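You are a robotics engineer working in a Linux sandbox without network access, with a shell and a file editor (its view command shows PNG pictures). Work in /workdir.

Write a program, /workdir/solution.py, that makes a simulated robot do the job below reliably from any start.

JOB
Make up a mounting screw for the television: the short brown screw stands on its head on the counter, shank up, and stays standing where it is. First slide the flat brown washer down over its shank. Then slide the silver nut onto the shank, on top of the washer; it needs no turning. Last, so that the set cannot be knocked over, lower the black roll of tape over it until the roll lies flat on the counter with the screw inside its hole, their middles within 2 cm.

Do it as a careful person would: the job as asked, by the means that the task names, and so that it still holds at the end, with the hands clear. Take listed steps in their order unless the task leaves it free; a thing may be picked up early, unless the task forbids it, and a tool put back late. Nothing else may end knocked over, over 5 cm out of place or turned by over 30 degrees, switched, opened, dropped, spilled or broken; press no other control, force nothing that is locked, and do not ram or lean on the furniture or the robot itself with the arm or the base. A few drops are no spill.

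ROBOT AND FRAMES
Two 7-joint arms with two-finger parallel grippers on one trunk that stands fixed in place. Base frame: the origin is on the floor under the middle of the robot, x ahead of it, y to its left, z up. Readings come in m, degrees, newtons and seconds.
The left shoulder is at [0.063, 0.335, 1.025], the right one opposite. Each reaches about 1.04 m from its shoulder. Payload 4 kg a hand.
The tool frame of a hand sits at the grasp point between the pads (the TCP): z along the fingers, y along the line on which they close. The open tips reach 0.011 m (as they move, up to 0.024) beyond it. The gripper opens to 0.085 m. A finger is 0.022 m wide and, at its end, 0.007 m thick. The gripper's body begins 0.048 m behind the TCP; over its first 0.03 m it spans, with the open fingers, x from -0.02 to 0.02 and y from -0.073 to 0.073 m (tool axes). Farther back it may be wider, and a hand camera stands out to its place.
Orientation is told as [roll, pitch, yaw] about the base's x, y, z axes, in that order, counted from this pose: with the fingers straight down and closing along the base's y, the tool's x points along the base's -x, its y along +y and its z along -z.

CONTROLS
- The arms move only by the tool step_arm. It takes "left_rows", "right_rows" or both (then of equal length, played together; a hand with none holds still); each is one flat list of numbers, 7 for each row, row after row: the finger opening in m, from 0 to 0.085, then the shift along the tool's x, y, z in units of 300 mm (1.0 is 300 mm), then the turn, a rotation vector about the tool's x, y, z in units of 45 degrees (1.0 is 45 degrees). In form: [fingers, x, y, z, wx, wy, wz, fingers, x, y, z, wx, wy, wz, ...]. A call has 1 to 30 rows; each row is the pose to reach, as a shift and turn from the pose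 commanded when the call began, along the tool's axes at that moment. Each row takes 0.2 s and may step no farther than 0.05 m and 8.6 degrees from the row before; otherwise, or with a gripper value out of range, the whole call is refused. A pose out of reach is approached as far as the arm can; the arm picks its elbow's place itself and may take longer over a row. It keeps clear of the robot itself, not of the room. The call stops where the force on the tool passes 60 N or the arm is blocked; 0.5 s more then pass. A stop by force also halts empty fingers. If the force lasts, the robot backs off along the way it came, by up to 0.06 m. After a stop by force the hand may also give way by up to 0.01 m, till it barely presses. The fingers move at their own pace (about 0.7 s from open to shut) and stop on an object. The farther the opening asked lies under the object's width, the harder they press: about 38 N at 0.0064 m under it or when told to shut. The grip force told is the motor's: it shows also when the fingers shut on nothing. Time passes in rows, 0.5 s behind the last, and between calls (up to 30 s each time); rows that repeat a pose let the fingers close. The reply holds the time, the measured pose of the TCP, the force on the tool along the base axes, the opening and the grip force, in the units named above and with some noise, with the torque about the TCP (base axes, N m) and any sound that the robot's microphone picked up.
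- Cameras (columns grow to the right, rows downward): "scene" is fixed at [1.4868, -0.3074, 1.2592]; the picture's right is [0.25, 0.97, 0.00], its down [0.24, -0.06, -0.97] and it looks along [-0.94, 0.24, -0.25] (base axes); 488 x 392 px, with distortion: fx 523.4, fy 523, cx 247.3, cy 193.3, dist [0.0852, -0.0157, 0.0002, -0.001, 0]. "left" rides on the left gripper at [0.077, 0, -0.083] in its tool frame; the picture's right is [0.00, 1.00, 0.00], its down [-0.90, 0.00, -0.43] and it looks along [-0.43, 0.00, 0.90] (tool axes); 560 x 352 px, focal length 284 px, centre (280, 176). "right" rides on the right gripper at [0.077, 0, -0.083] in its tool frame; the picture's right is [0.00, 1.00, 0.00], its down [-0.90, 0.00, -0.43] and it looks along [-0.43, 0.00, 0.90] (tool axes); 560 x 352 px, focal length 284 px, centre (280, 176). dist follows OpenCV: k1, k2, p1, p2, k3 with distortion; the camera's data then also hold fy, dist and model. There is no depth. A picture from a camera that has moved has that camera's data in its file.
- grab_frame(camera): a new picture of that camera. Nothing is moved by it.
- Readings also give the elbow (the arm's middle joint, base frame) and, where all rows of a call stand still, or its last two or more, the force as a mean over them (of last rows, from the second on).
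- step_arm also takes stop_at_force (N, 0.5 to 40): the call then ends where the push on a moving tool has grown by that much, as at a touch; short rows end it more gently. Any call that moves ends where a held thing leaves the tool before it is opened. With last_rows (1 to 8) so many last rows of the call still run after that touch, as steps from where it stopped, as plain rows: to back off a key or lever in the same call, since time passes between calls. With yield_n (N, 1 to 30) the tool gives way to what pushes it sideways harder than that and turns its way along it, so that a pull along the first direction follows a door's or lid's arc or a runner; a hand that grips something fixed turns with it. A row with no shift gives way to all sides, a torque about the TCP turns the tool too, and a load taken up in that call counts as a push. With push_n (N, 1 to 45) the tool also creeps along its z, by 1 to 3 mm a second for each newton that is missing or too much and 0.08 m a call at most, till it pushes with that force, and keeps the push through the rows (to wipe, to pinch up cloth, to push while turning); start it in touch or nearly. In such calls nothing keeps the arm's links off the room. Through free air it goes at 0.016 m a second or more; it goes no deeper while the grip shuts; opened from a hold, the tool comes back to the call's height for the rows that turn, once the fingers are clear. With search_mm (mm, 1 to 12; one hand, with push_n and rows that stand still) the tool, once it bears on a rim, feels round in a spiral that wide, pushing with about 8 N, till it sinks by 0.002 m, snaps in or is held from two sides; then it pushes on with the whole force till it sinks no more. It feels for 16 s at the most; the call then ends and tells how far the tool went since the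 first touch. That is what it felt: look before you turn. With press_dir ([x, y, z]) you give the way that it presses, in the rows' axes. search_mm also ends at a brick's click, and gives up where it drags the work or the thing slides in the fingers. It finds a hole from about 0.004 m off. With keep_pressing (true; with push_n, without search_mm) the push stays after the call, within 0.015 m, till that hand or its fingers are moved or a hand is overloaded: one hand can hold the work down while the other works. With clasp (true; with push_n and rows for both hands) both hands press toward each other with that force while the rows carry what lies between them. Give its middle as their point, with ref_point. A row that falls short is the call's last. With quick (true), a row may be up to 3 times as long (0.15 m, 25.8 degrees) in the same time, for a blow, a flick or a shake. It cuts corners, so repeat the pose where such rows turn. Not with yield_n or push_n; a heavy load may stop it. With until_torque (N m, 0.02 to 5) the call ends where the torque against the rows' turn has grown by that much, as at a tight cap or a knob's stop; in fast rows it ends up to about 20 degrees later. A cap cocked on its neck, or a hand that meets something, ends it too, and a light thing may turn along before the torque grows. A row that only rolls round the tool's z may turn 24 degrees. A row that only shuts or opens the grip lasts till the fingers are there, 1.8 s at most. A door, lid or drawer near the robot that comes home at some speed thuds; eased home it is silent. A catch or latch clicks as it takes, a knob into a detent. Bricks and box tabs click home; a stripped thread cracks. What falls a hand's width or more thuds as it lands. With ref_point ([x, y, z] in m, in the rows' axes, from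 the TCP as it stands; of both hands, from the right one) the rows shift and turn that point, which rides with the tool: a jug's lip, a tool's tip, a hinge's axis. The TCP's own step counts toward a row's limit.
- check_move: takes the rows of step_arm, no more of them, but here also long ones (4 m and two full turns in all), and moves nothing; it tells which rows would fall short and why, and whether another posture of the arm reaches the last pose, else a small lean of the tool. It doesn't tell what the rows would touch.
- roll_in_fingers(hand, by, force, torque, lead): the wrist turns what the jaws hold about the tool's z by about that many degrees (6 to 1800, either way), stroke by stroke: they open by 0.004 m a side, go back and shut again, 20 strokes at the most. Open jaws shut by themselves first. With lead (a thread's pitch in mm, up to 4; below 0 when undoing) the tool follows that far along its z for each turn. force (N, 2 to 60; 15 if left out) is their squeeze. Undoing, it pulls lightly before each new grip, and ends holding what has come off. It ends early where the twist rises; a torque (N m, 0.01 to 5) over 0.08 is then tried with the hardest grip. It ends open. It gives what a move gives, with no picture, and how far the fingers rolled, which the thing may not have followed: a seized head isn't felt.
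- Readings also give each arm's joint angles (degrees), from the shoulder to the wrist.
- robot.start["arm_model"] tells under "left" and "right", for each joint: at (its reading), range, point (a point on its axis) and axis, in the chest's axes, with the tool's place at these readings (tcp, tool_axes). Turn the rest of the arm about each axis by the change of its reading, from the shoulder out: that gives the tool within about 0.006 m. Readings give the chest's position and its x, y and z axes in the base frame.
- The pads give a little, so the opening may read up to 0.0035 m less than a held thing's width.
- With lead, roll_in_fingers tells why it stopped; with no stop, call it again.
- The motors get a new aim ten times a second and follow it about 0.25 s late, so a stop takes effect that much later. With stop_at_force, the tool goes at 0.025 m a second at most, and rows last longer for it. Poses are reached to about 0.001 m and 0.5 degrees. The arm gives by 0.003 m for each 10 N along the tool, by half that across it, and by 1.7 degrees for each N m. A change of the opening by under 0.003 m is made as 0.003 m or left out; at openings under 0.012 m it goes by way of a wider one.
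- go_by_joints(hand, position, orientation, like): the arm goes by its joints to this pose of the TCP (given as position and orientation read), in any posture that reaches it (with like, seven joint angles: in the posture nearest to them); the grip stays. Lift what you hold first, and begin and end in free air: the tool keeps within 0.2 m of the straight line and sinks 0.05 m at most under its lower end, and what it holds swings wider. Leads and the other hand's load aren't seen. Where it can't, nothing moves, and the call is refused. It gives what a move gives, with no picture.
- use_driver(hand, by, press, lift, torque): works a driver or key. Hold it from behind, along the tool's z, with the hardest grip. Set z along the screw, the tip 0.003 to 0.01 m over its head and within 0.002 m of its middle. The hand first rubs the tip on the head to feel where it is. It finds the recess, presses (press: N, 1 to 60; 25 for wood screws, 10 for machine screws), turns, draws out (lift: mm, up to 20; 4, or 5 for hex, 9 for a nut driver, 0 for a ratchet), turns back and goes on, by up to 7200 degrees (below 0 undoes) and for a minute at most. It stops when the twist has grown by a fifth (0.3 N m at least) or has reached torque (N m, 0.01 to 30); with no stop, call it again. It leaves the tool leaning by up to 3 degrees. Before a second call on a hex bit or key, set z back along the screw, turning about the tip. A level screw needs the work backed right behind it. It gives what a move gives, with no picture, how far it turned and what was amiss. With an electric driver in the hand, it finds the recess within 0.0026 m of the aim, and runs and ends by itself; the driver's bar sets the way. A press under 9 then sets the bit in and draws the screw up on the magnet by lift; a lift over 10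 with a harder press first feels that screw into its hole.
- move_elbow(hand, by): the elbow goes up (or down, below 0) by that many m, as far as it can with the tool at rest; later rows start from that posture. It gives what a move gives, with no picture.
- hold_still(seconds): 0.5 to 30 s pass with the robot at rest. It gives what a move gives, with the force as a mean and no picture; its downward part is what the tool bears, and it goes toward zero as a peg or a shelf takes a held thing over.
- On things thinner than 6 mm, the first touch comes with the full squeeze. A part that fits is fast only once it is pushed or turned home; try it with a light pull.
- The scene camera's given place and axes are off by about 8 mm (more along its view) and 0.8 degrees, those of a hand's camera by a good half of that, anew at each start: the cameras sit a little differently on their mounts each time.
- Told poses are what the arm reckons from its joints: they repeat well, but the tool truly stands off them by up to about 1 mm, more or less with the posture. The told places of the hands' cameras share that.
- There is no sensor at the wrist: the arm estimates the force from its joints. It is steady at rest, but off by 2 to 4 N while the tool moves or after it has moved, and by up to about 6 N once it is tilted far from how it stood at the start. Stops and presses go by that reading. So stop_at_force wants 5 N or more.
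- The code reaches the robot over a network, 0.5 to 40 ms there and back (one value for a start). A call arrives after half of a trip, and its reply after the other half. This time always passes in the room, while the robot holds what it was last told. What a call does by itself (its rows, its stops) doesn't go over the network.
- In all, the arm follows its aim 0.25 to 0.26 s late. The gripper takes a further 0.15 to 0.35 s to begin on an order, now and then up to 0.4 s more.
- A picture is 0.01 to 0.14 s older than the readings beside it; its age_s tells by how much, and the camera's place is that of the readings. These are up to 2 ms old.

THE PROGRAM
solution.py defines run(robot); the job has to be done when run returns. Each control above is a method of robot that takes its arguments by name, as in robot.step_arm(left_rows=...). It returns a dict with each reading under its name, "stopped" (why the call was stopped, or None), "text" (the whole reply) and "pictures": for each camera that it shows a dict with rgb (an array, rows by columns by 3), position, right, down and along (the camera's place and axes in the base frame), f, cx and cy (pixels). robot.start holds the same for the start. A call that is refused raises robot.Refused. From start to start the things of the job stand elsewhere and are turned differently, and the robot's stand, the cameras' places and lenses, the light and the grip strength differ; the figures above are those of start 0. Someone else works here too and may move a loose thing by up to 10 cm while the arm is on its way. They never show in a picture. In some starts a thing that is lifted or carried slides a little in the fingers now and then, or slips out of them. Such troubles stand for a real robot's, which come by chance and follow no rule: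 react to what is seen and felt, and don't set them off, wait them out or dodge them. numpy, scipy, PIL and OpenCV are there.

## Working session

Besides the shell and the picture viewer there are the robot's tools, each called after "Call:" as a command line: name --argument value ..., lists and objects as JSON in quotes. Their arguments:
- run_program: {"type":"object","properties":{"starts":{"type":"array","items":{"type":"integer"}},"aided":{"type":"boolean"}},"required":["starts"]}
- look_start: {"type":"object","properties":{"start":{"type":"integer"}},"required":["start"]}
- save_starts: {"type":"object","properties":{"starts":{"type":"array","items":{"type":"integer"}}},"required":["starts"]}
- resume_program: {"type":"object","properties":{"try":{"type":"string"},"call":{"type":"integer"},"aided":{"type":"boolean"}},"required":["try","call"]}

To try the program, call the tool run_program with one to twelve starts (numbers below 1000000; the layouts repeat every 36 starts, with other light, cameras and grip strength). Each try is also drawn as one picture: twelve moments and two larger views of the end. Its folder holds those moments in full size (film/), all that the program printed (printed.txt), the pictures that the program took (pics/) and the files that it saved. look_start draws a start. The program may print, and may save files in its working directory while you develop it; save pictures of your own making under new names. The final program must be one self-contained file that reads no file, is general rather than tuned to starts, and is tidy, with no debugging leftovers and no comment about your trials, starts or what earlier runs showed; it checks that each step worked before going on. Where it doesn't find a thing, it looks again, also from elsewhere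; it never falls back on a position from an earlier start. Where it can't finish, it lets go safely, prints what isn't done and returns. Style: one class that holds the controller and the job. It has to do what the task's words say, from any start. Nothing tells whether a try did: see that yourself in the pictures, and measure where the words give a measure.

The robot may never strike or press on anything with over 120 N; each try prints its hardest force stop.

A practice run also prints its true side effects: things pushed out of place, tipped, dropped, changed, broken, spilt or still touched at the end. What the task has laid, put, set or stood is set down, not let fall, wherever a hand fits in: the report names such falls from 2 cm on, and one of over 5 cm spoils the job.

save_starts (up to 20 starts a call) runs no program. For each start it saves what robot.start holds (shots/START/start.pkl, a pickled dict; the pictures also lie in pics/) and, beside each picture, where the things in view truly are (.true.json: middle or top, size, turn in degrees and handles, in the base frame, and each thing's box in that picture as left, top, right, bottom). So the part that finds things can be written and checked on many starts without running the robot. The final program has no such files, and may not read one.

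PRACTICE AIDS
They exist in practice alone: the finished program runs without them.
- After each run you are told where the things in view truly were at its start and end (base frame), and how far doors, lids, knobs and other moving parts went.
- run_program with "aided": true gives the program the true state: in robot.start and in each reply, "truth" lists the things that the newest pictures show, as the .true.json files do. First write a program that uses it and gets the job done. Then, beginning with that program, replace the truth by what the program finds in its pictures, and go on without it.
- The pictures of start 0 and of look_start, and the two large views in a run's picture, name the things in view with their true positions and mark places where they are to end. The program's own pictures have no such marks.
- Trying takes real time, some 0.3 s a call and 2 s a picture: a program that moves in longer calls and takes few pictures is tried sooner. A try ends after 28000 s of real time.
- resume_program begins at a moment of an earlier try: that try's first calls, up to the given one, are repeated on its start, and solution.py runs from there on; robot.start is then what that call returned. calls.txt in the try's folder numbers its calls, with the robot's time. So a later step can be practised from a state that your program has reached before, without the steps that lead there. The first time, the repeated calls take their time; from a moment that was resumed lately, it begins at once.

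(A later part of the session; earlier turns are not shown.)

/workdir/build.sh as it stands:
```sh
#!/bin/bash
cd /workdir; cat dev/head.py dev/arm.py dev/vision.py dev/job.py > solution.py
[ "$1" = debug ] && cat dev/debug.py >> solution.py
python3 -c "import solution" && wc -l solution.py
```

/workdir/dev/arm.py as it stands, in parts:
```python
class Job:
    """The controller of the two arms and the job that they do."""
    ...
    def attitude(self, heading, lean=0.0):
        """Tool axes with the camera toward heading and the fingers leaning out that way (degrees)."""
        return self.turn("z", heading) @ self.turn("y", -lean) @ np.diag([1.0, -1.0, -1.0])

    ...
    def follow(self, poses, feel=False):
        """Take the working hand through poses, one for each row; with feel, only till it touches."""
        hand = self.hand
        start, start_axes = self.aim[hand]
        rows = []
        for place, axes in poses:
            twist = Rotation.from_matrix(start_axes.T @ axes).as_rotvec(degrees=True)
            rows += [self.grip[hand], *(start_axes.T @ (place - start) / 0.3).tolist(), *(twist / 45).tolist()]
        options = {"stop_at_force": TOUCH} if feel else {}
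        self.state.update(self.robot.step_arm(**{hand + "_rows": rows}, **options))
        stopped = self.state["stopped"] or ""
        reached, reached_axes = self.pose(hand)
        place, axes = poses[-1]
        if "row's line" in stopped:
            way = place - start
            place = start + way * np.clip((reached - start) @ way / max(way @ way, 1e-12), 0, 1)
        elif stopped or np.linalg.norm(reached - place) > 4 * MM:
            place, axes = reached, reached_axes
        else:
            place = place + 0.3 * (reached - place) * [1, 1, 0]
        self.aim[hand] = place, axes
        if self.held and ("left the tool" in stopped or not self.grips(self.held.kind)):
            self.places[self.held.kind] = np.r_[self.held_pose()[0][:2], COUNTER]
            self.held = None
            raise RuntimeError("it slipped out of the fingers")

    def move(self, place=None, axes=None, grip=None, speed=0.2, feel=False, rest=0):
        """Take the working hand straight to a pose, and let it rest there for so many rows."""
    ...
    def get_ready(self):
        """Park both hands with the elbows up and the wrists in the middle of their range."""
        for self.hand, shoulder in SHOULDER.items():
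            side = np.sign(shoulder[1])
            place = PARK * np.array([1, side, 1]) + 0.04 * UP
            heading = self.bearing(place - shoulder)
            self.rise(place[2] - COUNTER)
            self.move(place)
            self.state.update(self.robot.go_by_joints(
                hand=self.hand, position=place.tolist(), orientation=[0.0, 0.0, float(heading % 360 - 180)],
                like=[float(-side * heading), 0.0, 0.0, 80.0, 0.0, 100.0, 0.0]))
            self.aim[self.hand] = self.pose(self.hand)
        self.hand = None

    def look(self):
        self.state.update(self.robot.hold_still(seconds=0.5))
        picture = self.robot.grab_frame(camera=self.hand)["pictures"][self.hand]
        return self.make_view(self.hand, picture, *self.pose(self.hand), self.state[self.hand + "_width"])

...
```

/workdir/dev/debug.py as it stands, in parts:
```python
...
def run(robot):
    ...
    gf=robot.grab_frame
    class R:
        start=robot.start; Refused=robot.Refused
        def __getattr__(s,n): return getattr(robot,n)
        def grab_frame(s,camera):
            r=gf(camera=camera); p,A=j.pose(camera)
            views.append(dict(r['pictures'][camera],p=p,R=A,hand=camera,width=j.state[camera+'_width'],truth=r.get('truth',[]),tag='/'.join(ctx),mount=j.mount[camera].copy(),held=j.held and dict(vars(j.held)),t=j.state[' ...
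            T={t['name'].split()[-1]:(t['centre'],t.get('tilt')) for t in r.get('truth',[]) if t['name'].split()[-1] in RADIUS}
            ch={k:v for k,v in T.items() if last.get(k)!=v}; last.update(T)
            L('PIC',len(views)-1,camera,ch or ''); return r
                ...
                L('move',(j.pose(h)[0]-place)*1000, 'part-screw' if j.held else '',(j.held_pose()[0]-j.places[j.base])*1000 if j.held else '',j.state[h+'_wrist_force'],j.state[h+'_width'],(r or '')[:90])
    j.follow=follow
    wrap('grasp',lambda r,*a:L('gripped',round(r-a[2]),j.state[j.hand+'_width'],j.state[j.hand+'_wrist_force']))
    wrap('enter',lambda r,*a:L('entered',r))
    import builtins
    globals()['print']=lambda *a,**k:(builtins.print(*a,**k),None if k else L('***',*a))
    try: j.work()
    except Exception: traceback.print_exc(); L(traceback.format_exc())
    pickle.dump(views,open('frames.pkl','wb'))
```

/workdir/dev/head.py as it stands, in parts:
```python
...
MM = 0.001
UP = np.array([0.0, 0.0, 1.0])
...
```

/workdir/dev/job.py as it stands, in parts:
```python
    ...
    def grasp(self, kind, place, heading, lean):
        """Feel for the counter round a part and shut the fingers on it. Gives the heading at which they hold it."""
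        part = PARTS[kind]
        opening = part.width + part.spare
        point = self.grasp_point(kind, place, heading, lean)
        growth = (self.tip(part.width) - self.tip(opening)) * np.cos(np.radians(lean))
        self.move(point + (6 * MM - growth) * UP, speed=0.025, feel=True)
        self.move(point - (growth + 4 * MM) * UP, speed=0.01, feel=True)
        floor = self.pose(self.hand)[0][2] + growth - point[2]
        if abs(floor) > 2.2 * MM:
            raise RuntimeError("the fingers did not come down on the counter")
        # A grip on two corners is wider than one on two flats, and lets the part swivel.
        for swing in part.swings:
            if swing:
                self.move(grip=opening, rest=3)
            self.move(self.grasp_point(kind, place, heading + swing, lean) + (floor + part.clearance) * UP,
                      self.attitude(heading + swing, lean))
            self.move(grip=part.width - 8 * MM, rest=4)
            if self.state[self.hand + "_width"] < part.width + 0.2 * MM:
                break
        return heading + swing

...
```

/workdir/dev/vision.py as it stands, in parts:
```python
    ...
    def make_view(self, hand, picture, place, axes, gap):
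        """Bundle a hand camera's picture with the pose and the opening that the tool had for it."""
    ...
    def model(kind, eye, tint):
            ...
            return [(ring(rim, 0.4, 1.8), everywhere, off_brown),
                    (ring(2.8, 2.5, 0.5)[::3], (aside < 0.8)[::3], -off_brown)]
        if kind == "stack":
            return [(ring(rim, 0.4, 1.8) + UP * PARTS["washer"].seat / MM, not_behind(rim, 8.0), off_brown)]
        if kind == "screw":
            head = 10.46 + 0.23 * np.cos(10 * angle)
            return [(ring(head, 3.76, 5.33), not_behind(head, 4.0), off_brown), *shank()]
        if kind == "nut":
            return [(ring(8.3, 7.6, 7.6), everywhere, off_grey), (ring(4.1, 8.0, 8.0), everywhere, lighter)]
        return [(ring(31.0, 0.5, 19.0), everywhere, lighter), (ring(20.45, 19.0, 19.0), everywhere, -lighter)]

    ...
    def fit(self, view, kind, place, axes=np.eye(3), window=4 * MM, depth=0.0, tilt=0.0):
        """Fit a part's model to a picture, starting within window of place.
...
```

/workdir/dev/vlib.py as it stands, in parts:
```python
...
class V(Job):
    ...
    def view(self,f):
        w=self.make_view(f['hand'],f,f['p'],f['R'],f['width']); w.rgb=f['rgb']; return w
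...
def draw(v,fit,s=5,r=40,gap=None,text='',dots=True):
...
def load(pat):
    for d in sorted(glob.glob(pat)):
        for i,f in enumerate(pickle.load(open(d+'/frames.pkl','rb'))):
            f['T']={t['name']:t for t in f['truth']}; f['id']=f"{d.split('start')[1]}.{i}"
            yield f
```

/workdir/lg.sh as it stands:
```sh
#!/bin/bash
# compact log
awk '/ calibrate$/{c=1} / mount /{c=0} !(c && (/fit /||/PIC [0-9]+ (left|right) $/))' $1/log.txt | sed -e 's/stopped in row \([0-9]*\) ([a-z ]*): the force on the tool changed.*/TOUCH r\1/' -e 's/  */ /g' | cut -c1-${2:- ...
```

```bash
cd /workdir; ./lg.sh runs/018_start31 170 | head -120
```

```text
 0.0 hints {'screw': [(1.0, [0.535, 0.252]), (0.56, [0.762, 0.291])], 'washer': [(0.93, [0.608, 0.156])], 'nut': [], 'tape': []}
 0.0 hints {'screw': [(1.0, [0.535, 0.252]), (0.56, [0.762, 0.291]), (0.89, [0.524, 0.251])], 'washer': [(0.93, [0.608, 0.156]), (0.52, [0.528, 0.264])], 'nut': [(0.84, [
 27.3 find screw
 27.3 inspect screw [0.53 0.25 0.9 ]
 31.2 PIC 0 left {'washer': ([0.603, 0.162, 0.901], 0), 'screw': ([0.529, 0.255, 0.911], 0), 'nut': ([0.639, -0.241, 0.904], 0), 'tape': ([0.727, -0.271, 0.909], 0)}
 31.2 fit screw [530.01 258.01 890.09] 1.0
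 31.2 fit washer [522.94 260.93 878.13] 0.3
 31.2 pick washer
 31.2 find washer
 31.2 inspect washer [0.61 0.16 0.9 ]
 33.6 PIC 1 left 
 33.6 fit washer [604.67 164.71 890.38] 0.98
 33.6 calibrate
 56.2 mount [-0.02 1.35 -7.87] [-0.43 0.45 -0.3 ] [529. 255.3 900. ]
 56.2 inspect washer [0.6 0.16 0.9 ]
 60.2 PIC 10 left 
 60.2 fit washer [602.62 162.31 899.32] 0.99
 60.2 grasp left [-17.75 0. ]
 63.6 PIC 11 left 
 63.6 fit washer [602.65 162.36 899.62] 0.98
 63.6 grasp washer [0.6 0.16 0.9 ]
 65.2 move [ 0.75 -0.36 1.38] [0.4, 0.4, -0.8] 0.0338 
 66.9 move [ 0.25 -0.26 3.88] [0.0, 0.0, 2.7] 0.0338 
 69.5 move [ 0.44 -0.41 3.93] [0.8, -0.8, 1.9] 0.018 
 69.5 gripped 0 0.018 [0.8, -0.8, 1.9]
 70.5 PIC 12 left 
 70.5 fit washer [602.65 162.36 900. ] 0.0
 72.2 *** washer: the fingers did not take it
 73.2 pick washer
 73.2 find washer
 73.2 look_over [0.6 0.16 0.9 ]
 75.5 PIC 13 left {'washer': ([0.604, 0.163, 0.901], 0)}
 75.5 hints {'nut': [(0.84, [0.645, -0.245])], 'tape': [(0.93, [0.724, -0.275])], 'washer': [(0.87, [0.604, 0.164])]}
 75.5 inspect washer [0.6 0.16 0.9 ]
 78.4 PIC 14 left 
 78.4 fit washer [603.29 163.85 899.3 ] 1.0
 78.4 grasp left [-17.58 0. ]
 81.0 PIC 15 left 
 81.0 fit washer [603.55 163.82 899.5 ] 1.0
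 81.0 grasp washer [0.6 0.16 0.9 ]
 82.6 move [0.35 0.48 1.48] [1.2, -0.1, 0.8] 0.0346 
 84.3 move [0.35 0.08 3.78] [0.7, 0.5, 3.5] 0.0346 
 86.9 move [ 0.53 -0.77 3.83] [0.7, -1.9, 1.6] 0.0176 
 86.9 gripped 0 0.0176 [0.7, -1.9, 1.6]
 87.9 PIC 16 left {'washer': ([0.605, 0.164, 0.901], 0)}
 87.9 fit washer [603.55 163.82 900. ] 0.0
 89.6 *** washer: the fingers did not take it
 90.5 pick washer
 90.5 find washer
 90.5 look_over [0.6 0.16 0.9 ]
 92.9 PIC 17 left {'washer': ([0.605, 0.168, 0.901], 0)}
 92.9 hints {'nut': [(0.84, [0.645, -0.245])], 'tape': [(0.93, [0.724, -0.275])], 'washer': [(0.83, [0.605, 0.169])]}
 92.9 inspect washer [0.61 0.17 0.9 ]
 95.8 PIC 18 left 
 95.8 fit washer [604.84 168.65 899.21] 0.99
 95.8 grasp left [-17.07 0. ]
 98.5 PIC 19 left 
 98.5 fit washer [604.9 168.51 899.49] 0.98
 98.5 grasp washer [0.6 0.17 0.9 ]
 100.0 move [0.5 0.79 1.38] [1.1, -0.2, 1.2] 0.0338 
 101.7 move [-0.2 0.09 4.08] [0.7, 0.1, 4.8] 0.0346 
 115.5 gripped -10 0.0263 [2.9, -1.7, 5.0]
 116.5 PIC 20 left {'washer': ([0.604, 0.168, 0.902], 0)}
 116.5 fit washer [603.89 168.24 900. ] 0.93
 116.5 held [-1.09 -0.02 23.89] tilt [0. 0.] w 0.0263 25.4
 117.6 thread
 117.6 take_aim
 118.9 move [-0.22 1.15 -2.8 ] part-screw [-28.97 6.03 25.2 ] [0.4, 1.1, 0.9] 0.0263 
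 119.9 PIC 21 left {'washer': ([0.501, 0.261, 0.926], 0)}
 119.9 fit washer [500.38 260.76 924.8 ] 1.0
 119.9 held [-1.08 0.06 23.89] tilt [-0.43 -0.21] w 0.0263 25.3
 119.9 fit screw [528.94 255.22 899.82] 1.0
 119.9 fit washer [530.65 254.51 900.03] 0.27
 119.9 enter [0.53 0.26 0.92]
 121.5 move [ 0.12 0.6 -2.6 ] part-screw [-1.87 0.85 23.1 ] [2.0, -0.5, -0.1] 0.0263 
 126.0 move [0.78 0.58 2.01] part-screw [ 1.72 0.41 20.3 ] [0.5, -1.6, 6.9] 0.0263 
 126.0 entered False
 127.2 take_aim
 127.9 move [-0.25 -0.38 -3.29] part-screw [-28.96 4.53 24.7 ] [1.3, -0.8, -0.7] 0.0263 
 128.9 PIC 22 left {'washer': ([0.501, 0.259, 0.926], 27), 'screw': ([0.531, 0.255, 0.911], 0)}
 128.9 fit washer [505.08 258.75 924.31] 0.32
 128.9 *** washer: it has shifted in the fingers
 128.9 put_back
 129.6 move [-0.03 0.01 -3.69] part-screw [-28.7 4.44 24.31] [1.4, -0.9, -1.2] 0.0263 
 134.5 move [-0.65 -0.44 6.01] part-screw [ 74.3 -87.52 0.01] [0.3, -0.1, 1.0] 0.0263 TOUCH r15
 134.5 release
 137.4 pick washer
 137.4 find washer
 137.4 look_over [0.6 0.17 0.9 ]
 139.8 PIC 23 left {'washer': ([0.604, 0.167, 0.901], 0)}
 139.8 hints {'nut': [(0.84, [0.645, -0.245])], 'tape': [(0.93, [0.724, -0.275])], 'washer': [(0.92, [0.603, 0.168])]}
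 139.8 inspect washer [0.6 0.17 0.9 ]
 142.8 PIC 24 left 
 142.8 fit washer [603.23 168.06 899.23] 0.99
 142.8 grasp left [-17.17 0. ]
 145.4 PIC 25 left 
 145.4 fit washer [603.38 167.86 899.41] 0.98
 145.4 grasp washer [0.6 0.17 0.9 ]
 147.0 move [ 0.42 0.34 -0.22] [0.1, -0.1, 0.7] 0.0338 
 148.9 move [-0.18 -0.36 3.98] [0.7, 0.5, 0.5] 0.0338 TOUCH r6
 156.1 gripped 10 0.0256 [1.2, 0.6, 3.6]
 157.1 PIC 26 left {'washer': ([0.604, 0.167, 0.902], 0)}
 157.1 fit washer [603.39 167.76 900. ] 0.99
 157.1 held [-0.4 -0.02 23.8 ] tilt [0. 0.] w 0.0256 25.3
 158.3 thread
 158.3 take_aim
 160.6 PIC 27 left {'washer': ([0.5, 0.26, 0.929], 0)}
 160.6 fit washer [499.86 260.14 927.7 ] 1.0
 160.6 held [-0.43 0.02 23.8 ] tilt [-0.53 -0.35] w 0.0256 25.2
 160.6 fit screw [531.09 255.01 899.73] 1.0
 160.6 fit washer [531.88 253.32 900.06] 0.24
 160.6 enter [0.53 0.26 0.92]
 162.2 move [ 0.59 0.45 -0.86] part-screw [-1.42 0.65 24.83] [0.0, -0.6, 0.6] 0.0256 
 166.7 move [-0.04 -0.38 -0.8 ] part-screw [ 0.81 -0.55 17.5 ] [2.6, 0.1, 1.1] 0.0256 
 166.7 entered True
 169.4 move [ 0.04 -0.26 4. ] part-screw [ 0.91 -0.85 6.3 ] [2.1, -1.0, 1.5] 0.0256 TOUCH r11
 169.4 release
 172.3 is_seated washer
 174.7 PIC 28 left {'washer': ([0.532, 0.254, 0.908], 0), 'screw': ([0.532, 0.254, 0.911], 0)}
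 174.7 fit stack [531.74 254.33 900. ] 1.0
```

```bash
cd /workdir; python3 - <<'E'
s=open('dev/debug.py').read()
s=s.replace("""        def grab_frame(s,camera):""","""        def step_arm(s,**k): return rec('step_arm',k)
        def go_by_joints(s,**k): return rec('go_by_joints',k)
        def hold_still(s,**k): return rec('hold_still',k)
        def grab_frame(s,camera):""")
s=s.replace("    class R:\n","""    moves=[]
    def rec(name,k):
        r=getattr(robot,name)(**k); moves.append((name,k,{a:b for a,b in r.items() if a not in ('pictures','truth')},'/'.join(ctx),j.hand)); return r
    class R:
""")
s=s.replace("    pickle.dump(views,open('frames.pkl','wb'))","    pickle.dump(views,open('frames.pkl','wb')); pickle.dump(moves,open('moves.pkl','wb'))")
open('dev/debug.py','w').write(s)
s=open('dev/arm.py').read()
s=s.replace("place = place + 0.3 * (reached - place) * [1, 1, 0]","place = place + 0.3 * (reached - place) * [1, 1, np.linalg.norm(place - start) > 15 * MM]")
open('dev/arm.py','w').write(s)
s=open('dev/job.py').read()
s=s.replace("self.move(point - (growth + 4 * MM) * UP, speed=0.01, feel=True)","self.move(point - (growth + 8 * MM) * UP, speed=0.01, feel=True)")
open('dev/job.py','w').write(s)
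E
./build.sh debug
```

```text
796 solution.py
```

Call:
run_program --starts '[31,18,4,8]' --aided true

```text
start 31: the program ran to its end; ended at 211 s after 157 calls; force stops 0; side effects: none; picture: runs/019_start31/film.png
truly, at the start (base frame, m): tube washer middle [0.603, 0.162, 0.901], turned -177.0 degrees; tube screw middle [0.529, 0.255, 0.911], turned -90.0 degrees; nut middle [0.639, -0.241, 0.904], turned 114.0 degrees; insulating tape middle [0.727, -0.271, 0.909], turned -84.0 degrees; counter front strip top [0.51, 0.075, 0.9], turned -90.0 degrees
truly, at the end (base frame, m): tube washer middle [0.531, 0.255, 0.908], turned -144.0 degrees; tube screw middle [0.53, 0.255, 0.911], turned -90.0 degrees; nut middle [0.531, 0.255, 0.913], turned 171.0 degrees; insulating tape middle [0.531, 0.255, 0.909], turned -38.0 degrees; counter front strip top [0.51, 0.075, 0.9], turned -90.0 degrees; enamel mug middle [0.47, -0.555, 0.94], turned 180.0 degrees; lid middle [0.59, -0.555, 1.11], turned -90.0 degrees; kettle lid middle [0.478, -0.705, 1.037], turned 180.0 degrees; water bottle middle [0.59, -0.555, 1.006], turned -90.0 degrees; stove kettle middle [0.495, -0.705, 1.012], turned 180.0 degrees
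washer: it is no longer where it was

start 18: the program ran to its end; ended at 290 s after 230 calls; force stops 0; side effects: none; picture: runs/019_start18/film.png
truly, at the start (base frame, m): tube washer middle [0.633, 0.027, 0.901], turned -155.0 degrees; tube screw middle [0.569, -0.259, 0.911], turned -90.0 degrees; nut middle [0.605, -0.361, 0.904], turned -4.0 degrees; insulating tape middle [0.817, -0.308, 0.909], turned -79.0 degrees; counter front strip top [0.51, -0.025, 0.9], turned -90.0 degrees; cross-head screwdriver middle [0.876, 0.23, 0.913], turned 16.0 degrees; flat screwdriver middle [0.827, 0.337, 0.912], turned 32.0 degrees; black rag middle [0.904, 0.053, 0.91], its own corners [[0.748, 0.068, 0.903], [0.897, -0.096, 0.903], [1.063, 0.06, 0.901], [0.903, 0.104, 0.908]], 60% lying open; lid middle [0.59, -0.655, 1.11], turned -90.0 degrees
truly, at the end (base frame, m): nut middle [0.57, -0.259, 0.913], turned 8.0 degrees; insulating tape middle [0.57, -0.259, 0.909], turned -72.0 degrees; counter front strip top [0.51, -0.025, 0.9], turned -90.0 degrees; enamel mug middle [0.47, -0.655, 0.94], turned 180.0 degrees; lid middle [0.59, -0.655, 1.11], turned -90.0 degrees; water bottle middle [0.59, -0.655, 1.006], turned -90.0 degrees
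washer: it slipped out of the fingers
nut: it has shifted in the fingers
nut: it has shifted in the fingers
nut: it has shifted in the fingers

start 4: the program ran to its end; ended at 183 s after 132 calls; force stops 0; side effects: none; picture: runs/019_start4/film.png
truly, at the start (base frame, m): tube washer middle [0.433, -0.05, 0.901], turned -10.0 degrees; tube screw middle [0.439, 0.056, 0.911], turned -90.0 degrees; nut middle [0.521, 0.092, 0.904], turned -73.0 degrees; insulating tape middle [0.723, -0.358, 0.909], turned 116.0 degrees; counter front strip top [0.51, 0.025, 0.9], turned -90.0 degrees; lid middle [0.59, -0.605, 1.11], turned -90.0 degrees; enamel mug middle [0.47, -0.605, 0.94], turned 180.0 degrees; water bottle middle [0.59, -0.605, 1.006], turned -90.0 degrees
truly, at the end (base frame, m): insulating tape middle [0.439, 0.057, 0.909], turned 164.0 degrees; counter front strip top [0.51, 0.025, 0.9], turned -90.0 degrees; enamel mug middle [0.47, -0.605, 0.94], turned 180.0 degrees; lid middle [0.59, -0.605, 1.11], turned -90.0 degrees; water bottle middle [0.59, -0.605, 1.006], turned -90.0 degrees; kettle lid middle [0.478, -0.755, 1.037], turned 180.0 degrees

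start 8: the program ran to its end; ended at 213 s after 161 calls; force stops 0; side effects: none; picture: runs/019_start8/film.png
truly, at the start (base frame, m): tube washer middle [0.563, 0.309, 0.901], turned 15.0 degrees; tube screw middle [0.531, -0.06, 0.911], turned -90.0 degrees; nut middle [0.367, -0.145, 0.904], turned -5.0 degrees; insulating tape middle [0.713, -0.236, 0.909], turned 118.0 degrees; counter front strip top [0.46, 0.075, 0.9], turned -90.0 degrees
truly, at the end (base frame, m): tube washer middle [0.531, -0.061, 0.908], turned -25.0 degrees; tube screw middle [0.531, -0.061, 0.911], turned -88.0 degrees; nut middle [0.532, -0.061, 0.913], turned 20.0 degrees; insulating tape middle [0.532, -0.06, 0.909], turned 135.0 degrees; counter front strip top [0.46, 0.075, 0.9], turned -90.0 degrees; lid middle [0.54, -0.555, 1.11], turned -90.0 degrees; water bottle middle [0.54, -0.555, 1.006], turned -90.0 degrees
washer: it slipped out of the fingers
```

```bash
cd /workdir; cat > dev/t_moves.py <<'E'
import pickle,glob,sys,numpy as np
from scipy.spatial.transform import Rotation as Ro
np.set_printoptions(suppress=True,precision=2,linewidth=220,floatmode='fixed')
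def pose(r,h): return np.array(r[h+'_position']),Ro.from_euler('xyz',r[h+'_orientation'],degrees=True).as_matrix()@np.diag([-1.,1,-1])
d=sys.argv[1]
M=pickle.load(open(d+'/moves.pkl','rb'))
C={};P={}
for name,k,r,ctx,h in M:
    if name=='go_by_joints':
        h=k['hand']; C[h]=(np.array(k['position']),Ro.from_euler('xyz',k['orientation'],degrees=True).as_matrix()@np.diag([-1.,1,-1]))
    if h not in C: continue
    L=0
    if name=='step_arm':
        row=np.array(k[h+'_rows'][-7:]); p,A=C[h]; L=np.linalg.norm(row[1:4])*300
        C[h]=(p+A@row[1:4]*.3,A@Ro.from_rotvec(row[4:]*45,degrees=True).as_matrix())
    p,A=pose(r,h)
    e=(p-C[h][0])*1000; w=Ro.from_matrix(A@C[h][1].T).as_rotvec(degrees=True)
    print(f"{r['t']:6.1f} {h[0]} {name[:4]} {L:5.0f}",e,w,r[h+'_wrist_force'],ctx[-22:],(r['stopped'] or '')[:50])
    if r['stopped']: C[h]=(p,A)
E
python3 dev/t_moves.py runs/019_start4 | head -130
```

```text
  15.4 l go_b     0 [0.10 0.50 0.30] [ 0.32  0.02 -0.32] [1.2, 1.8, 1.0]  
  26.6 r go_b     0 [ 0.00  0.00 -0.40] [-0.09  0.04 -0.18] [0.5, -1.4, -0.8]  
  30.3 l step   479 [0.21 0.71 0.73] [-0.02 -0.10  0.04] [1.2, 2.1, 0.3] find/inspect 
  31.3 l hold     0 [0.21 0.81 0.73] [-0.02 -0.10  0.04] [1.2, 2.0, 0.6] find/inspect 
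  32.5 l step   106 [-0.13  1.16 -0.10] [0.11 0.24 0.19] [0.6, 2.2, -0.7] pick/find/inspect 
  33.5 l hold     0 [0.07 0.96 0.40] [-0.11  0.03  0.19] [0.7, 2.5, 0.8] pick/find/inspect 
  37.3 l step   474 [-0.04 -1.16  0.46] [0.04 0.25 0.17] [1.5, 1.8, 2.1] pick/find/inspect 
  38.3 l hold     0 [-0.14 -1.06  0.86] [0.03 0.15 0.17] [1.6, 1.6, 2.3] pick/find/inspect 
  42.7 l step   582 [ 0.60  0.79 -0.60] [-0.09 -0.04  0.05] [1.5, 1.7, 0.3] pick/find/park 
  46.5 r step   492 [-0.36 -0.75  1.31] [ 0.01  0.04 -0.17] [-0.9, -1.2, -0.8] pick/find/inspect 
  47.5 r hold     0 [-0.36 -0.65  1.21] [ 0.01  0.04 -0.17] [-0.9, -1.2, -0.7] pick/find/inspect 
  51.3 r step   474 [ 0.21 -0.87  0.05] [-0.10  0.18  0.05] [0.3, 0.7, -0.7] pick/find/inspect 
  52.3 r hold     0 [ 0.11 -0.87 -0.05] [-0.10  0.18  0.05] [0.4, 0.6, -0.7] pick/find/inspect 
  55.0 r step   167 [ 0.28  0.49 -0.40] [-0.09  0.04  0.12] [0.0, -0.9, 0.3] pick/find/look_over 
  56.0 r hold     0 [ 0.38  0.49 -0.20] [-0.16 -0.02  0.08] [0.0, -0.9, 0.4] pick/find/look_over 
  57.9 r step   142 [-0.49  0.02 -0.15] [-0.00  0.31 -0.01] [0.7, -1.9, 0.5] pick/find/inspect 
  58.9 r hold     0 [-0.29 -0.18 -0.25] [-0.09  0.04  0.09] [-0.6, -1.7, 0.2] pick/find/inspect 
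  60.5 r step   187 [ 0.08 -0.29 -0.07] [-0.09  0.04 -0.19] [-1.1, -1.3, -0.6] pick/calibrate 
  61.5 r hold     0 [-0.22  0.01 -0.37] [ 0.12  0.11 -0.19] [-0.8, -1.1, 0.9] pick/calibrate 
  63.9 r step    60 [-0.42 -0.01  0.25] [-0.14  0.17 -0.19] [-0.8, -1.2, 1.2] pick/calibrate 
  64.9 r hold     0 [-0.22 -0.11  0.25] [-0.18  0.08  0.01] [-0.7, -1.3, 1.3] pick/calibrate 
  65.8 r step    70 [-0.47 -0.22  0.13] [-0.27 -0.10  0.01] [-0.2, -3.1, -1.6] pick/calibrate 
  66.8 r hold     0 [-0.47  0.18  0.03] [-0.18  0.08  0.01] [0.2, -1.2, -1.1] pick/calibrate 
  69.3 r step     8 [ 0.08  0.50 -0.07] [-0.16 -0.18 -0.09] [2.9, -0.5, -2.0] pick/calibrate 
  70.3 r hold     0 [ 0.08  0.40 -0.07] [-0.16 -0.18 -0.09] [1.8, -0.7, -0.9] pick/calibrate 
  71.6 r step   120 [-0.16 -0.10 -0.19] [ 0.05 -0.10 -0.09] [-1.6, -0.4, 0.4] pick/calibrate 
  72.6 r hold     0 [-0.06 -0.10 -0.19] [-0.09 -0.24 -0.09] [-1.2, -1.8, 1.3] pick/calibrate 
  75.0 r step     8 [-0.50 -0.30 -0.66] [-0.09 -0.19  0.31] [-0.2, -1.9, 0.4] pick/calibrate 
  76.0 r hold     0 [-0.50 -0.10 -0.26] [-0.09 -0.19  0.11] [-0.3, -1.8, 0.6] pick/calibrate 
  77.0 r step    70 [ 0.08 -0.21 -0.34] [-0.36 -0.32  0.11] [0.8, -1.2, 2.2] pick/calibrate 
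  78.0 r hold     0 [-0.32  0.19 -0.04] [-0.09 -0.19  0.11] [0.6, -0.7, 0.7] pick/calibrate 
  80.4 r step     0 [-0.07  0.36  0.40] [ 0.19  0.18 -0.09] [0.1, -2.4, -1.5] pick/calibrate 
  81.4 r hold     0 [-0.17  0.26 -0.10] [0.12 0.25 0.11] [0.0, -2.6, -1.2] pick/calibrate 
  82.5 r step    17 [-0.26  0.09  0.30] [0.19 0.18 0.11] [1.0, -3.0, 0.0] pick/inspect 
  84.0 r step   182 [-0.49 -0.35  0.31] [ 0.13 -0.18 -0.02] [1.1, -3.1, 0.0] pick/inspect 
  85.0 r hold     0 [-0.69  0.25  0.11] [-0.00 -0.14  0.08] [1.3, -3.0, -0.7] pick/inspect 
  86.7 r step    10 [-0.17  0.41  0.04] [-0.05 -0.05  0.16] [0.6, -2.3, -0.4] pick 
  87.7 r hold     0 [-0.17  0.31  0.14] [-0.05 -0.05  0.16] [0.7, -2.2, -0.3] pick 
  89.2 r step    23 [ 0.03 -0.35  0.32] [-0.14 -0.10  0.06] [1.3, -1.0, 0.1] pick/grasp 
  91.0 r step    14 [0.18 0.03 9.04] [-0.05 -0.05  0.06] [0.1, -0.8, -1.0] pick/grasp stopped in row 7 (right hand): the force on the to
  91.8 r step     0 [ 0.10 -0.06 -0.07] [0.00 0.00 0.00] [0.1, -0.9, -1.8] pick/grasp 
  93.8 r step     0 [-0.30 -0.06  1.03] [-0.04 -0.13 -0.00] [-0.4, -1.0, 3.2] pick/grasp 
  95.3 r step     0 [-0.40  0.04 -0.17] [-0.04 -0.13 -0.00] [0.0, -1.3, 1.9] pick/grasp 
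  96.3 r step     0 [-0.69 -0.30 -0.27] [-0.01 -0.13 -0.20] [0.4, -0.5, 0.3] pick/grasp 
  98.6 r step     0 [-0.69  0.00  0.63] [ 0.07 -0.07 -0.20] [0.7, -1.2, 2.9] pick/grasp 
  99.6 r hold     0 [-0.69  0.00  0.63] [ 0.07 -0.07 -0.20] [0.7, -1.2, 2.9] pick 
 100.7 r step    29 [-0.56  0.31 -0.10] [ 0.01  0.01 -0.20] [0.9, -2.8, -1.6] pick 
 102.2 r step   172 [ 0.23 -0.85 -0.24] [-0.19  0.23 -0.13] [0.9, -2.2, -1.1] thread/take_aim 
 103.2 r hold     0 [-0.17 -0.25  0.06] [-0.05  0.23 -0.03] [1.0, -1.1, -0.3] thread/take_aim 
 104.8 r step    17 [-0.44 -0.12  0.20] [ 0.02  0.02 -0.08] [1.6, -2.2, 0.0] thread/enter 
 109.4 r step    15 [-0.55 -0.32  0.46] [ 0.15  0.15 -0.02] [-0.4, -1.8, 1.1] thread/enter 
 112.3 r step    16 [-0.03 -0.29  4.22] [ 0.15  0.15 -0.02] [0.3, -0.1, 0.8] thread stopped in row 11 (right hand): the force on the t
 114.2 r step     0 [0.10 0.00 0.00] [0.00 0.00 0.00] [0.4, 0.2, 0.2] thread/release 
 115.3 r step    31 [-0.23  0.41  0.20] [0.00 0.00 0.00] [0.0, -2.8, -0.9] thread/release 
 116.5 r step     0 [-0.07  0.91  0.46] [-0.19 -0.35 -0.00] [1.4, -1.3, -0.3] is_seated 
 117.5 r hold     0 [-0.17  0.91  0.36] [-0.12 -0.27 -0.00] [1.4, -1.3, -0.1] is_seated 
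 118.6 r step    83 [-0.05 -0.02 -0.36] [-0.19  0.22 -0.06] [0.6, -0.2, -1.4] pick/find/inspect 
 119.6 r hold     0 [0.15 0.28 0.14] [-0.06 -0.07 -0.06] [0.8, -0.4, -1.0] pick/find/inspect 
 121.3 r step    13 [-0.26  0.41 -0.05] [-0.13  0.01  0.02] [1.0, -0.9, 1.5] pick 
 122.3 r hold     0 [-0.26  0.41 -0.05] [-0.13  0.01  0.02] [1.0, -0.9, 1.7] pick 
 123.8 r step    22 [ 0.28 -0.19 -0.06] [-0.20 -0.06 -0.08] [1.4, 0.3, 0.2] pick/grasp 
 125.7 r step    14 [0.39 0.18 8.75] [-0.13  0.01  0.02] [1.4, 0.1, -0.5] pick/grasp stopped in row 7 (right hand): the force on the to
 126.4 r step     2 [-0.65  0.55  0.01] [-0.06 -0.08  0.00] [0.7, -0.5, 0.1] pick/grasp 
 128.5 r step     0 [-0.55  0.45  0.01] [-0.06 -0.08  0.00] [0.7, 0.5, 1.4] pick/grasp 
 129.5 r hold     0 [-0.55  0.45 -0.09] [-0.06 -0.08  0.00] [0.8, 0.8, 1.5] pick 
 130.6 r step    28 [-0.96 -0.05  0.40] [-0.00 -0.00 -0.00] [-0.7, -0.1, -1.2] pick 
 132.4 r step   112 [-0.26  0.99 -0.55] [ 0.07  0.07 -0.05] [1.7, -2.5, -1.0] thread/take_aim 
 133.4 r hold     0 [-0.26  0.99 -0.45] [ 0.07  0.07 -0.05] [1.5, -2.3, -1.1] thread/take_aim 
 135.9 r step    25 [-0.42  0.45 -0.66] [-0.02  0.05  0.05] [1.3, -1.6, 1.2] thread/enter 
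 137.7 r step     8 [-0.56  0.61 -0.42] [-0.02  0.05  0.05] [0.0, -1.2, 0.3] thread/enter 
 140.2 r step    13 [-0.16  0.02  3.68] [-0.02  0.05 -0.05] [0.9, -1.3, 2.1] thread stopped in row 9 (right hand): the force on the to
 142.1 r step     0 [0.00 0.00 0.00] [0.00 0.00 0.00] [0.9, -1.1, 1.4] thread/release 
 143.0 r step    26 [-0.06  0.82  0.11] [0.14 0.00 0.00] [1.4, -0.8, 1.2] thread/release 
 144.2 r step     1 [ 0.01  0.22 -0.17] [ 0.03 -0.34 -0.00] [-2.3, -1.8, -0.8] is_seated 
 145.2 r hold     0 [0.01 0.22 0.03] [ 0.03 -0.34 -0.00] [-2.2, -1.7, -1.1] is_seated 
 146.7 r step     0 [-0.02  0.14  0.53] [-0.03 -0.23 -0.10] [0.1, -2.4, 0.7] is_seated 
 147.7 r hold     0 [ 0.18 -0.06  0.23] [-0.13 -0.24  0.10] [0.2, -2.5, 0.6] is_seated 
 150.8 r step   506 [-0.54 -0.02  0.20] [ 0.36 -0.04 -0.11] [-0.4, 0.1, 0.5] pick/find/inspect 
 151.8 r hold     0 [-0.54  0.08 -0.00] [ 0.16 -0.14 -0.21] [-1.4, -0.6, -0.2] pick/find/inspect 
 153.0 r step    16 [-0.07  0.35  0.58] [ 0.16 -0.14  0.10] [-1.2, -0.8, -1.3] pick 
 154.0 r hold     0 [-0.07  0.35  0.48] [ 0.16 -0.14  0.10] [-1.3, -0.9, -1.3] pick 
 155.7 r step    28 [-0.38 -0.46  0.02] [ 0.16 -0.14  0.10] [1.1, -0.8, -0.6] pick/grasp 
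 157.3 r step    14 [0.06 0.05 9.72] [ 0.06 -0.13  0.10] [0.9, -1.1, 1.2] pick/grasp stopped in row 5 (right hand): the force on the to
 158.0 r step     9 [ 0.27  0.36 -0.09] [ 0.10 -0.10  0.00] [-0.5, -0.2, -1.4] pick/grasp 
 160.1 r step     0 [-0.43 -0.34  0.01] [ 0.10 -0.10  0.00] [0.1, -1.8, -1.6] pick/grasp 
 161.1 r hold     0 [-0.43 -0.34  0.01] [ 0.10 -0.10  0.00] [0.1, -1.7, -1.6] pick 
 162.2 r step    28 [-0.06 -0.05 -1.20] [-0.10  0.10  0.10] [0.7, -1.5, -1.5] pick 
 165.3 r step   494 [ 0.56  0.88 -1.20] [-0.17 -0.21 -0.11] [2.2, -1.0, -1.2] thread/take_aim 
 166.3 r hold     0 [ 0.76  0.88 -1.30] [-0.03 -0.07 -0.11] [2.1, -1.0, -0.8] thread/take_aim 
 168.7 r step    47 [ 0.35  0.04 -1.23] [ 0.03 -0.11 -0.10] [-0.2, -1.7, -0.8] thread/enter 
 170.4 r step     8 [ 0.61  1.00 -1.17] [ 0.03 -0.11 -0.10] [0.2, -1.6, -1.0] thread/enter 
 173.7 r step    21 [1.43 0.15 1.93] [-0.11 -0.12 -0.10] [0.3, -0.4, 2.9] thread 
 176.0 r step     0 [1.43 0.05 2.03] [-0.04 -0.19 -0.10] [1.0, -0.4, -1.1] thread/release 
 177.1 r step    41 [ 0.23  0.32 -0.43] [ 0.03 -0.11 -0.10] [-0.5, -1.9, 0.5] thread/release 
 178.3 r step     0 [ 0.34  0.36 -0.79] [ 0.26 -0.06 -0.13] [0.6, -0.9, -0.2] is_seated 
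 179.3 r hold     0 [ 0.34  0.36 -0.69] [ 0.26 -0.06 -0.13] [0.7, -0.9, -0.1] is_seated 
 183.4 r step   551 [-0.01  1.94 -0.75] [-0.14 -0.09  0.14] [-1.1, -2.7, 1.0] park 
```

```bash
cd /workdir; python3 - <<'E'
s=open('dev/arm.py').read()
s=s.replace("""        else:
            place = place + 0.3 * (reached - place) * [1, 1, np.linalg.norm(place - start) > 15 * MM]
""","")
s=s.replace("""            self.aim[self.hand] = self.pose(self.hand)
        self.hand = None""","""            self.aim[self.hand] = place, self.attitude(heading)
        self.hand = None""")
s=s.replace("""        self.state.update(self.robot.hold_still(seconds=0.5))
        picture = self.robot.grab_frame(camera=self.hand)["pictures"][self.hand]
        return self.make_view(self.hand, picture, *self.pose(self.hand), self.state[self.hand + "_width"])""",
'''        """A picture with the working hand at rest; that is also the time to match its aim to its readings."""
        self.state.update(self.robot.hold_still(seconds=0.5))
        (place, axes), (aim, aim_axes) = self.pose(self.hand), self.aim[self.hand]
        self.aim[self.hand] = place + 0.6 * np.clip(aim - place, -MM, MM), aim_axes
        picture = self.robot.grab_frame(camera=self.hand)["pictures"][self.hand]
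        return self.make_view(self.hand, picture, place, axes, self.state[self.hand + "_width"])''')
open('dev/arm.py','w').write(s)
E
cat > dev/t_held.py <<'E'
import sys; sys.path.insert(0,'/workdir/dev')
from vlib import *
v=V(); T=[]
fr=[f for p in ('runs/011_*','runs/018_*','runs/019_*') for f in load(p) if f.get('held') and f['held']['kind']=='nut' and 'take_aim' in f['tag']]
pickle.dump(fr,open('dev/heldnut.pkl','wb'))
for f in fr:
    v.mount[f['hand']]=f['mount']; v.calibrated={f['hand']}
    w=v.view(f); h=f['held']
    r=v.fit(w,'nut',f['p']+f['R']@h['place'],f['R']@h['axes'],window=5*MM,tilt=0.1)
    t=f['T'].get('nut')
    print(f['id'],round(r.score,2),(r.place-np.array(t['centre']))[:2]*1000 if t else None,np.degrees(r.axes[:2,2]))
    T.append(draw(v,r,s=3,r=36,text=f['id'],dots=False))
n=6
while len(T)%n: T.append(np.zeros_like(T[0]))
cv2.imwrite('view/a.png',np.vstack([np.hstack(T[i:i+n]) for i in range(0,len(T),n)][:5]))
E
python3 dev/t_held.py
```

```text
15.19 0.59 [-1.5  -0.32] [0.46 0.37]
34.36 0.55 [1.04 0.35] [3.25 3.77]
13.38 0.64 [0.1  0.33] [0.38 0.06]
16.19 0.38 [-0.06 -2.59] [-4.74 -1.59]
16.24 0.51 [-0.03 -0.93] [-2.16  1.64]
17.34 0.29 [-1.73 -5.03] [0.44 0.57]
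17.39 0.27 [-1.83 -5.18] [2.4  1.66]
17.44 0.46 [-0.29 -0.86] [1.85 2.21]
18.30 0.37 [-3.85  3.18] [ 3.64 -1.11]
18.35 0.21 [-3.03 -4.89] [1.02 0.24]
18.40 0.19 [-2.06 -4.63] [0.75 1.  ]
18.45 0.26 [-3.61 -4.58] [ 2.03 -0.9 ]
18.50 0.28 [-2.67 -4.55] [1.57 2.13]
18.55 0.26 [-3.07 -4.09] [3.04 0.35]
18.60 0.24 [-4.    2.34] [ 1.1  -0.85]
18.65 0.3 [-1.   -4.91] [ 1.66 -0.2 ]
27.19 0.56 [-0.77  0.44] [-0.5  -0.22]
31.41 0.62 [-0.51  0.39] [2.26 2.6 ]
5.29 0.73 [0.42 0.27] [0.69 0.85]
7.18 0.63 [ 0.04 -0.67] [0.6  2.24]
18.26 0.25 [-2.32 -4.88] [0.7  0.67]
18.31 0.21 [-2.76 -4.51] [1.17 0.22]
18.36 0.21 [-2.48 -4.64] [0.49 1.31]
18.41 0.47 [-1.3 -0.4] [2.55 1.13]
31.30 0.59 [-0.84  0.32] [3.52 3.05]
4.23 0.82 [-1.01 -0.69] [1.38 0.98]
8.23 0.84 [0.14 1.78] [ 0.86 -1.07]
```

View /workdir/view/a.png

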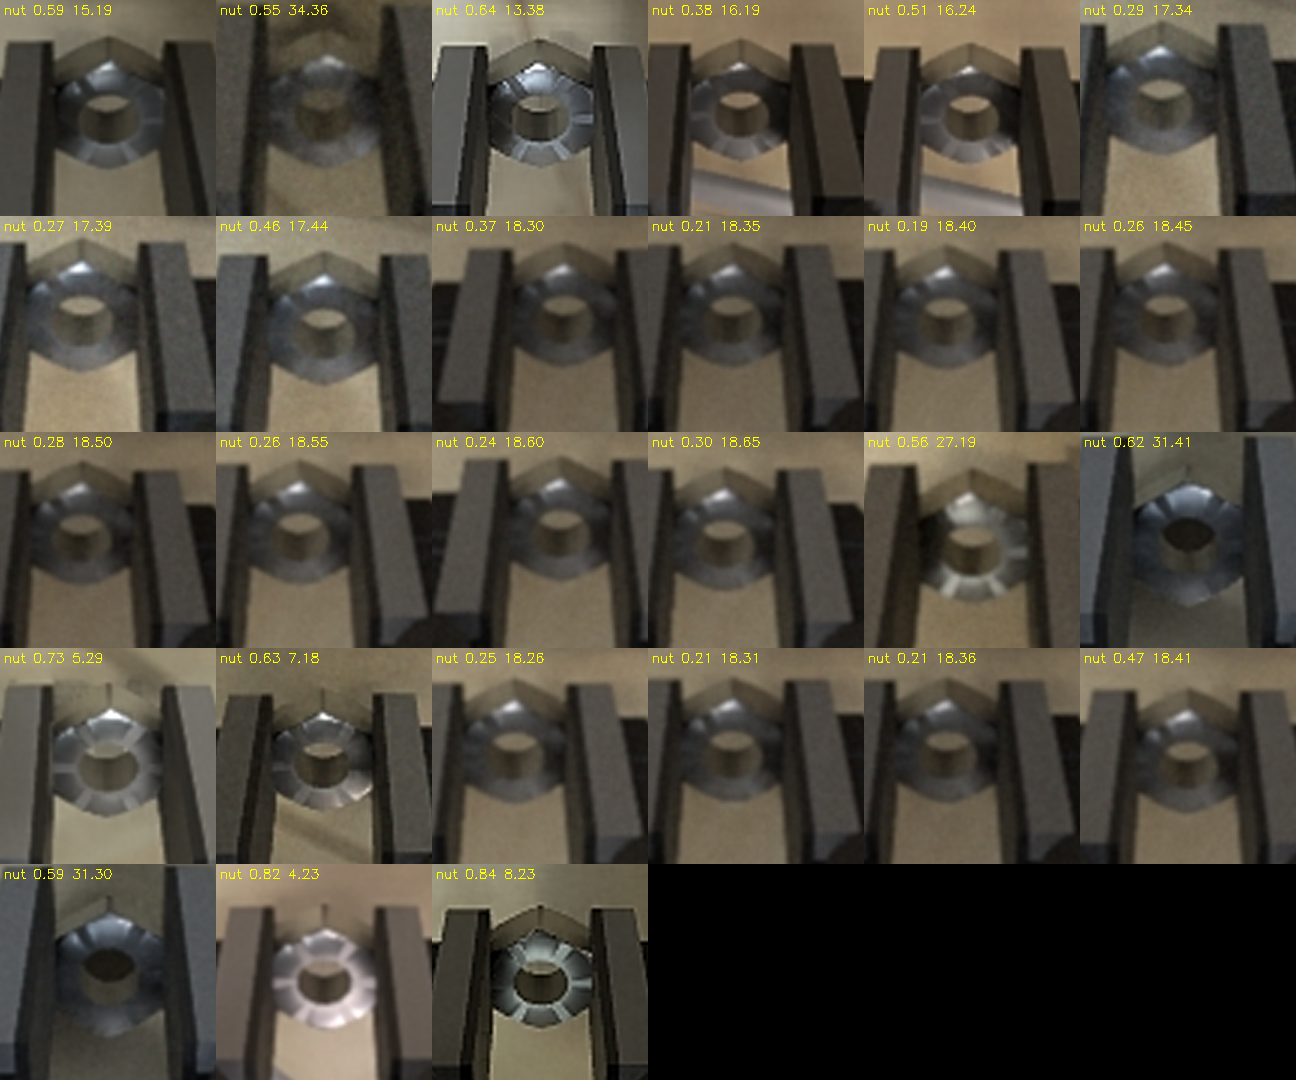

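```bash
cd /workdir; cat dev/t_set.py; cat > dev/t_held2.py <<'E'
import sys; sys.path.insert(0,'/workdir/dev')
from vlib import *
fr=pickle.load(open('dev/heldnut.pkl','rb'))
allf=[f for p in ('runs/011_*','runs/018_*','runs/019_*') for f in load(p) if 'nut' in f['T'] and f['mount'].any()]
lying=[f for f in allf if abs(f['T']['nut']['centre'][2]-.904)<.0015 and f['p'][2]<.975 and np.linalg.norm(f['p'][:2]-f['T']['nut']['centre'][:2])<.02 and f['width']>.02]
grip=[f for f in allf if abs(f['T']['nut']['centre'][2]-.904)<.0015 and f['p'][2]<.975 and np.linalg.norm(f['p'][:2]-f['T']['nut']['centre'][:2])<.02 and f['width']<.02]
seated=[f for f in allf if abs(f['T']['nut']['centre'][2]-.913)<.0015 and f['tag']=='is_seated']
print(len(lying),len(grip),len(seated))
orig=Job.model
for a,b in ((0,1),(1,0),(1,.3),(1,.6),(.7,.3),(1,1)):
    def model(kind,eye,tint):
        m=orig(kind,eye,tint)
        if kind=='nut': m[1]=(m[1][0],m[1][1],-a*m[0][2]+b*np.full(3,.4))
        return m
    V.model=staticmethod(model); v=V()
    print('a,b',a,b)
    for name,S in (('held',fr),('lying',lying),('grip',grip),('seated',seated)):
        R=[]
        for f in S:
            v.mount[f['hand']]=f['mount']; v.calibrated={f['hand']}; w=v.view(f); c=np.array(f['T']['nut']['centre'])
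            if name=='held':
                h=f['held']; r=v.fit(w,'nut',f['p']+f['R']@h['place'],f['R']@h['axes'],window=5*MM,tilt=0.1)
            else: r=v.fit(w,'nut',np.r_[c[:2]+[.002,-.002],.9+(name=='seated')*.0083],window=5*MM)
            R.append([r.score,np.linalg.norm((r.place-c)[:2])*1000,np.degrees(np.arccos(r.axes[2,2]))])
        R=np.array(R); print('  ',name,'score',np.percentile(R[:,0],[0,10,50]),'err',np.percentile(R[:,1],[50,90,100]),'tilt',np.percentile(R[:,2],[50,100]))
E
python3 dev/t_held2.py
```

```text
exec(open('/workdir/dev/vlib.py').read())
from multiprocessing import Pool
v=V()
def one(f):
    view=v.view(f); over=f['tag']=='over'; out=[]
    for k,n in NAMES.items():
        if not over and f['tag']!=k: continue
        c=np.array(f['T'][n]['centre']) if n in f['T'] else np.array([5,5,.9]); u,w=v.project(view,c)
        m=15 if k!='tape' else 35
        vis=m<u<560-m and m<w<352-m and not (w>215 and abs(u-280)>(85 if k!='tape' else 65))
        fits=v.detect(view,k)
        good=[x for x in fits if np.linalg.norm(x.place[:2]-c[:2])<.022]
        bad=[(round(float(x.score),2),x.place[:2].round(2).tolist(),f['id']) for x in fits if np.linalg.norm(x.place[:2]-c[:2])>=.022]
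        yaw=(np.degrees(np.arctan2(good[0].axes[1,0],good[0].axes[0,0]))-f['T'][n]['yaw']+180/LOBES[k])%(360/LOBES[k])-180/LOBES[k] if good else 99
        out.append(((k,int(over)),(vis,good[0].score if good else 0,max(bad,default=(0,0)),f['id'],yaw,np.linalg.norm(good[0].place[:2]-c[:2]) if good else 0)))
    return out
st={(k,o):[] for k in NAMES for o in (0,1)}; t0=time.time()
with Pool(2) as P:
    for o in P.map(one,list(load('runs/009_*'))):
        for k,r in o: st[k].append(r)
print(time.time()-t0)
for k,r in st.items():
    print(k,'true',np.sort([x[1] for x in r if x[0]])[:12],'maxerr',max(x[5] for x in r)); print('  false',sorted([x[2] for x in r],key=lambda x:-x[0])[:6])
    print('  low',[(x[3],round(x[1],2)) for x in r if x[0] and x[1]<.7])
    if k[1]==0 and k[0] in('nut','washer'): print('  yaw',np.round([x[4] for x in r]))
58 30 28
a,b 0 1
   held score [0.19 0.21 0.38] err [2.59 5.44 5.83] tilt [1.69 5.01]
   lying score [0.62 0.69 0.87] err [0.77 1.27 2.06] tilt [nan nan]
   grip score [0.44 0.71 0.84] err [0.74 1.53 1.67] tilt [nan nan]
   seated score [0.49 0.51 0.61] err [0.94 1.75 1.98] tilt [nan nan]
a,b 1 0
   held score [0.63 0.65 0.71] err [0.97 1.56 1.78] tilt [2.54 6.03]
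   lying score [0.38 0.69 0.88] err [0.77 1.27 2.18] tilt [nan nan]
   grip score [0.   0.71 0.83] err [0.74 1.54 2.83] tilt [nan nan]
   seated score [0.49 0.52 0.63] err [1.   1.71 2.02] tilt [nan nan]
a,b 1 0.3
   held score [0.58 0.6  0.66] err [1.04 1.58 1.77] tilt [2.61 4.74]
   lying score [0.63 0.7  0.88] err [0.78 1.27 2.1 ] tilt [nan nan]
   grip score [0.   0.74 0.84] err [0.75 1.53 2.83] tilt [nan nan]
   seated score [0.51 0.52 0.66] err [0.94 1.75 2.  ] tilt [nan nan]
a,b 1 0.6
   held score [0.53 0.57 0.63] err [0.99 1.56 1.77] tilt [2.68 4.7 ]
   lying score [0.64 0.7  0.88] err [0.78 1.25 2.05] tilt [nan nan]
   grip score [0.   0.76 0.85] err [0.75 1.54 2.83] tilt [nan nan]
   seated score [0.51 0.53 0.64] err [0.95 1.77 1.99] tilt [0. 0.]
a,b 0.7 0.3
   held score [0.54 0.59 0.63] err [1.04 1.54 1.73] tilt [2.48 4.6 ]
   lying score [0.62 0.69 0.88] err [0.78 1.26 2.08] tilt [nan nan]
   grip score [0.   0.75 0.84] err [0.74 1.53 2.83] tilt [nan nan]
   seated score [0.51 0.53 0.65] err [0.95 1.77 2.  ] tilt [nan nan]
a,b 1 1
   held score [0.44 0.55 0.6 ] err [1.06 1.53 1.77] tilt [2.01 5.25]
   lying score [0.62 0.69 0.87] err [0.77 1.26 2.05] tilt [nan nan]
   grip score [0.   0.77 0.85] err [0.76 1.54 2.83] tilt [nan nan]
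   seated score [0.5  0.52 0.63] err [0.95 1.77 1.98] tilt [nan nan]/workdir/dev/t_held2.py:24: RuntimeWarning: invalid value encountered in arccos
  R.append([r.score,np.linalg.norm((r.place-c)[:2])*1000,np.degrees(np.arccos(r.axes[2,2]))])
```

```bash
cd /workdir; sed -i 's|(ring(4.1, 8.0, 8.0), everywhere, lighter)\]|(ring(4.1, 8.0, 8.0), everywhere, 0.3 * lighter - off_grey)]|' dev/vision.py; cat > dev/t_seat.py <<'E'
import sys; sys.path.insert(0,'/workdir/dev')
from vlib import *
allf=[f for p in ('runs/011_*','runs/018_*','runs/019_*') for f in load(p) if 'nut' in f['T'] and f['mount'].any()]
seated=[f for f in allf if abs(f['T']['nut']['centre'][2]-.913)<.0015 and f['tag']=='is_seated' and np.linalg.norm(np.array(f['T'].get('insulating tape',{'centre':[0,0,0]})['centre'])-f['T']['nut']['centre'])>.02]
v=V();T=[]
for f in seated:
    v.mount[f['hand']]=f['mount']; v.calibrated={f['hand']}; w=v.view(f); c=np.array(f['T']['nut']['centre'])
    r=v.fit(w,'nut',np.r_[c[:2]+[.002,-.002],.9083],window=5*MM)
    T.append(draw(v,r,s=3.5,r=34,text=f['id'],dots=len(T)%2))
n=6
while len(T)%n: T.append(np.zeros_like(T[0]))
cv2.imwrite('view/a.png',np.vstack([np.hstack(T[i:i+n]) for i in range(0,len(T),n)][:5]))
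E
python3 dev/t_seat.py
```

```text
(no output)
```

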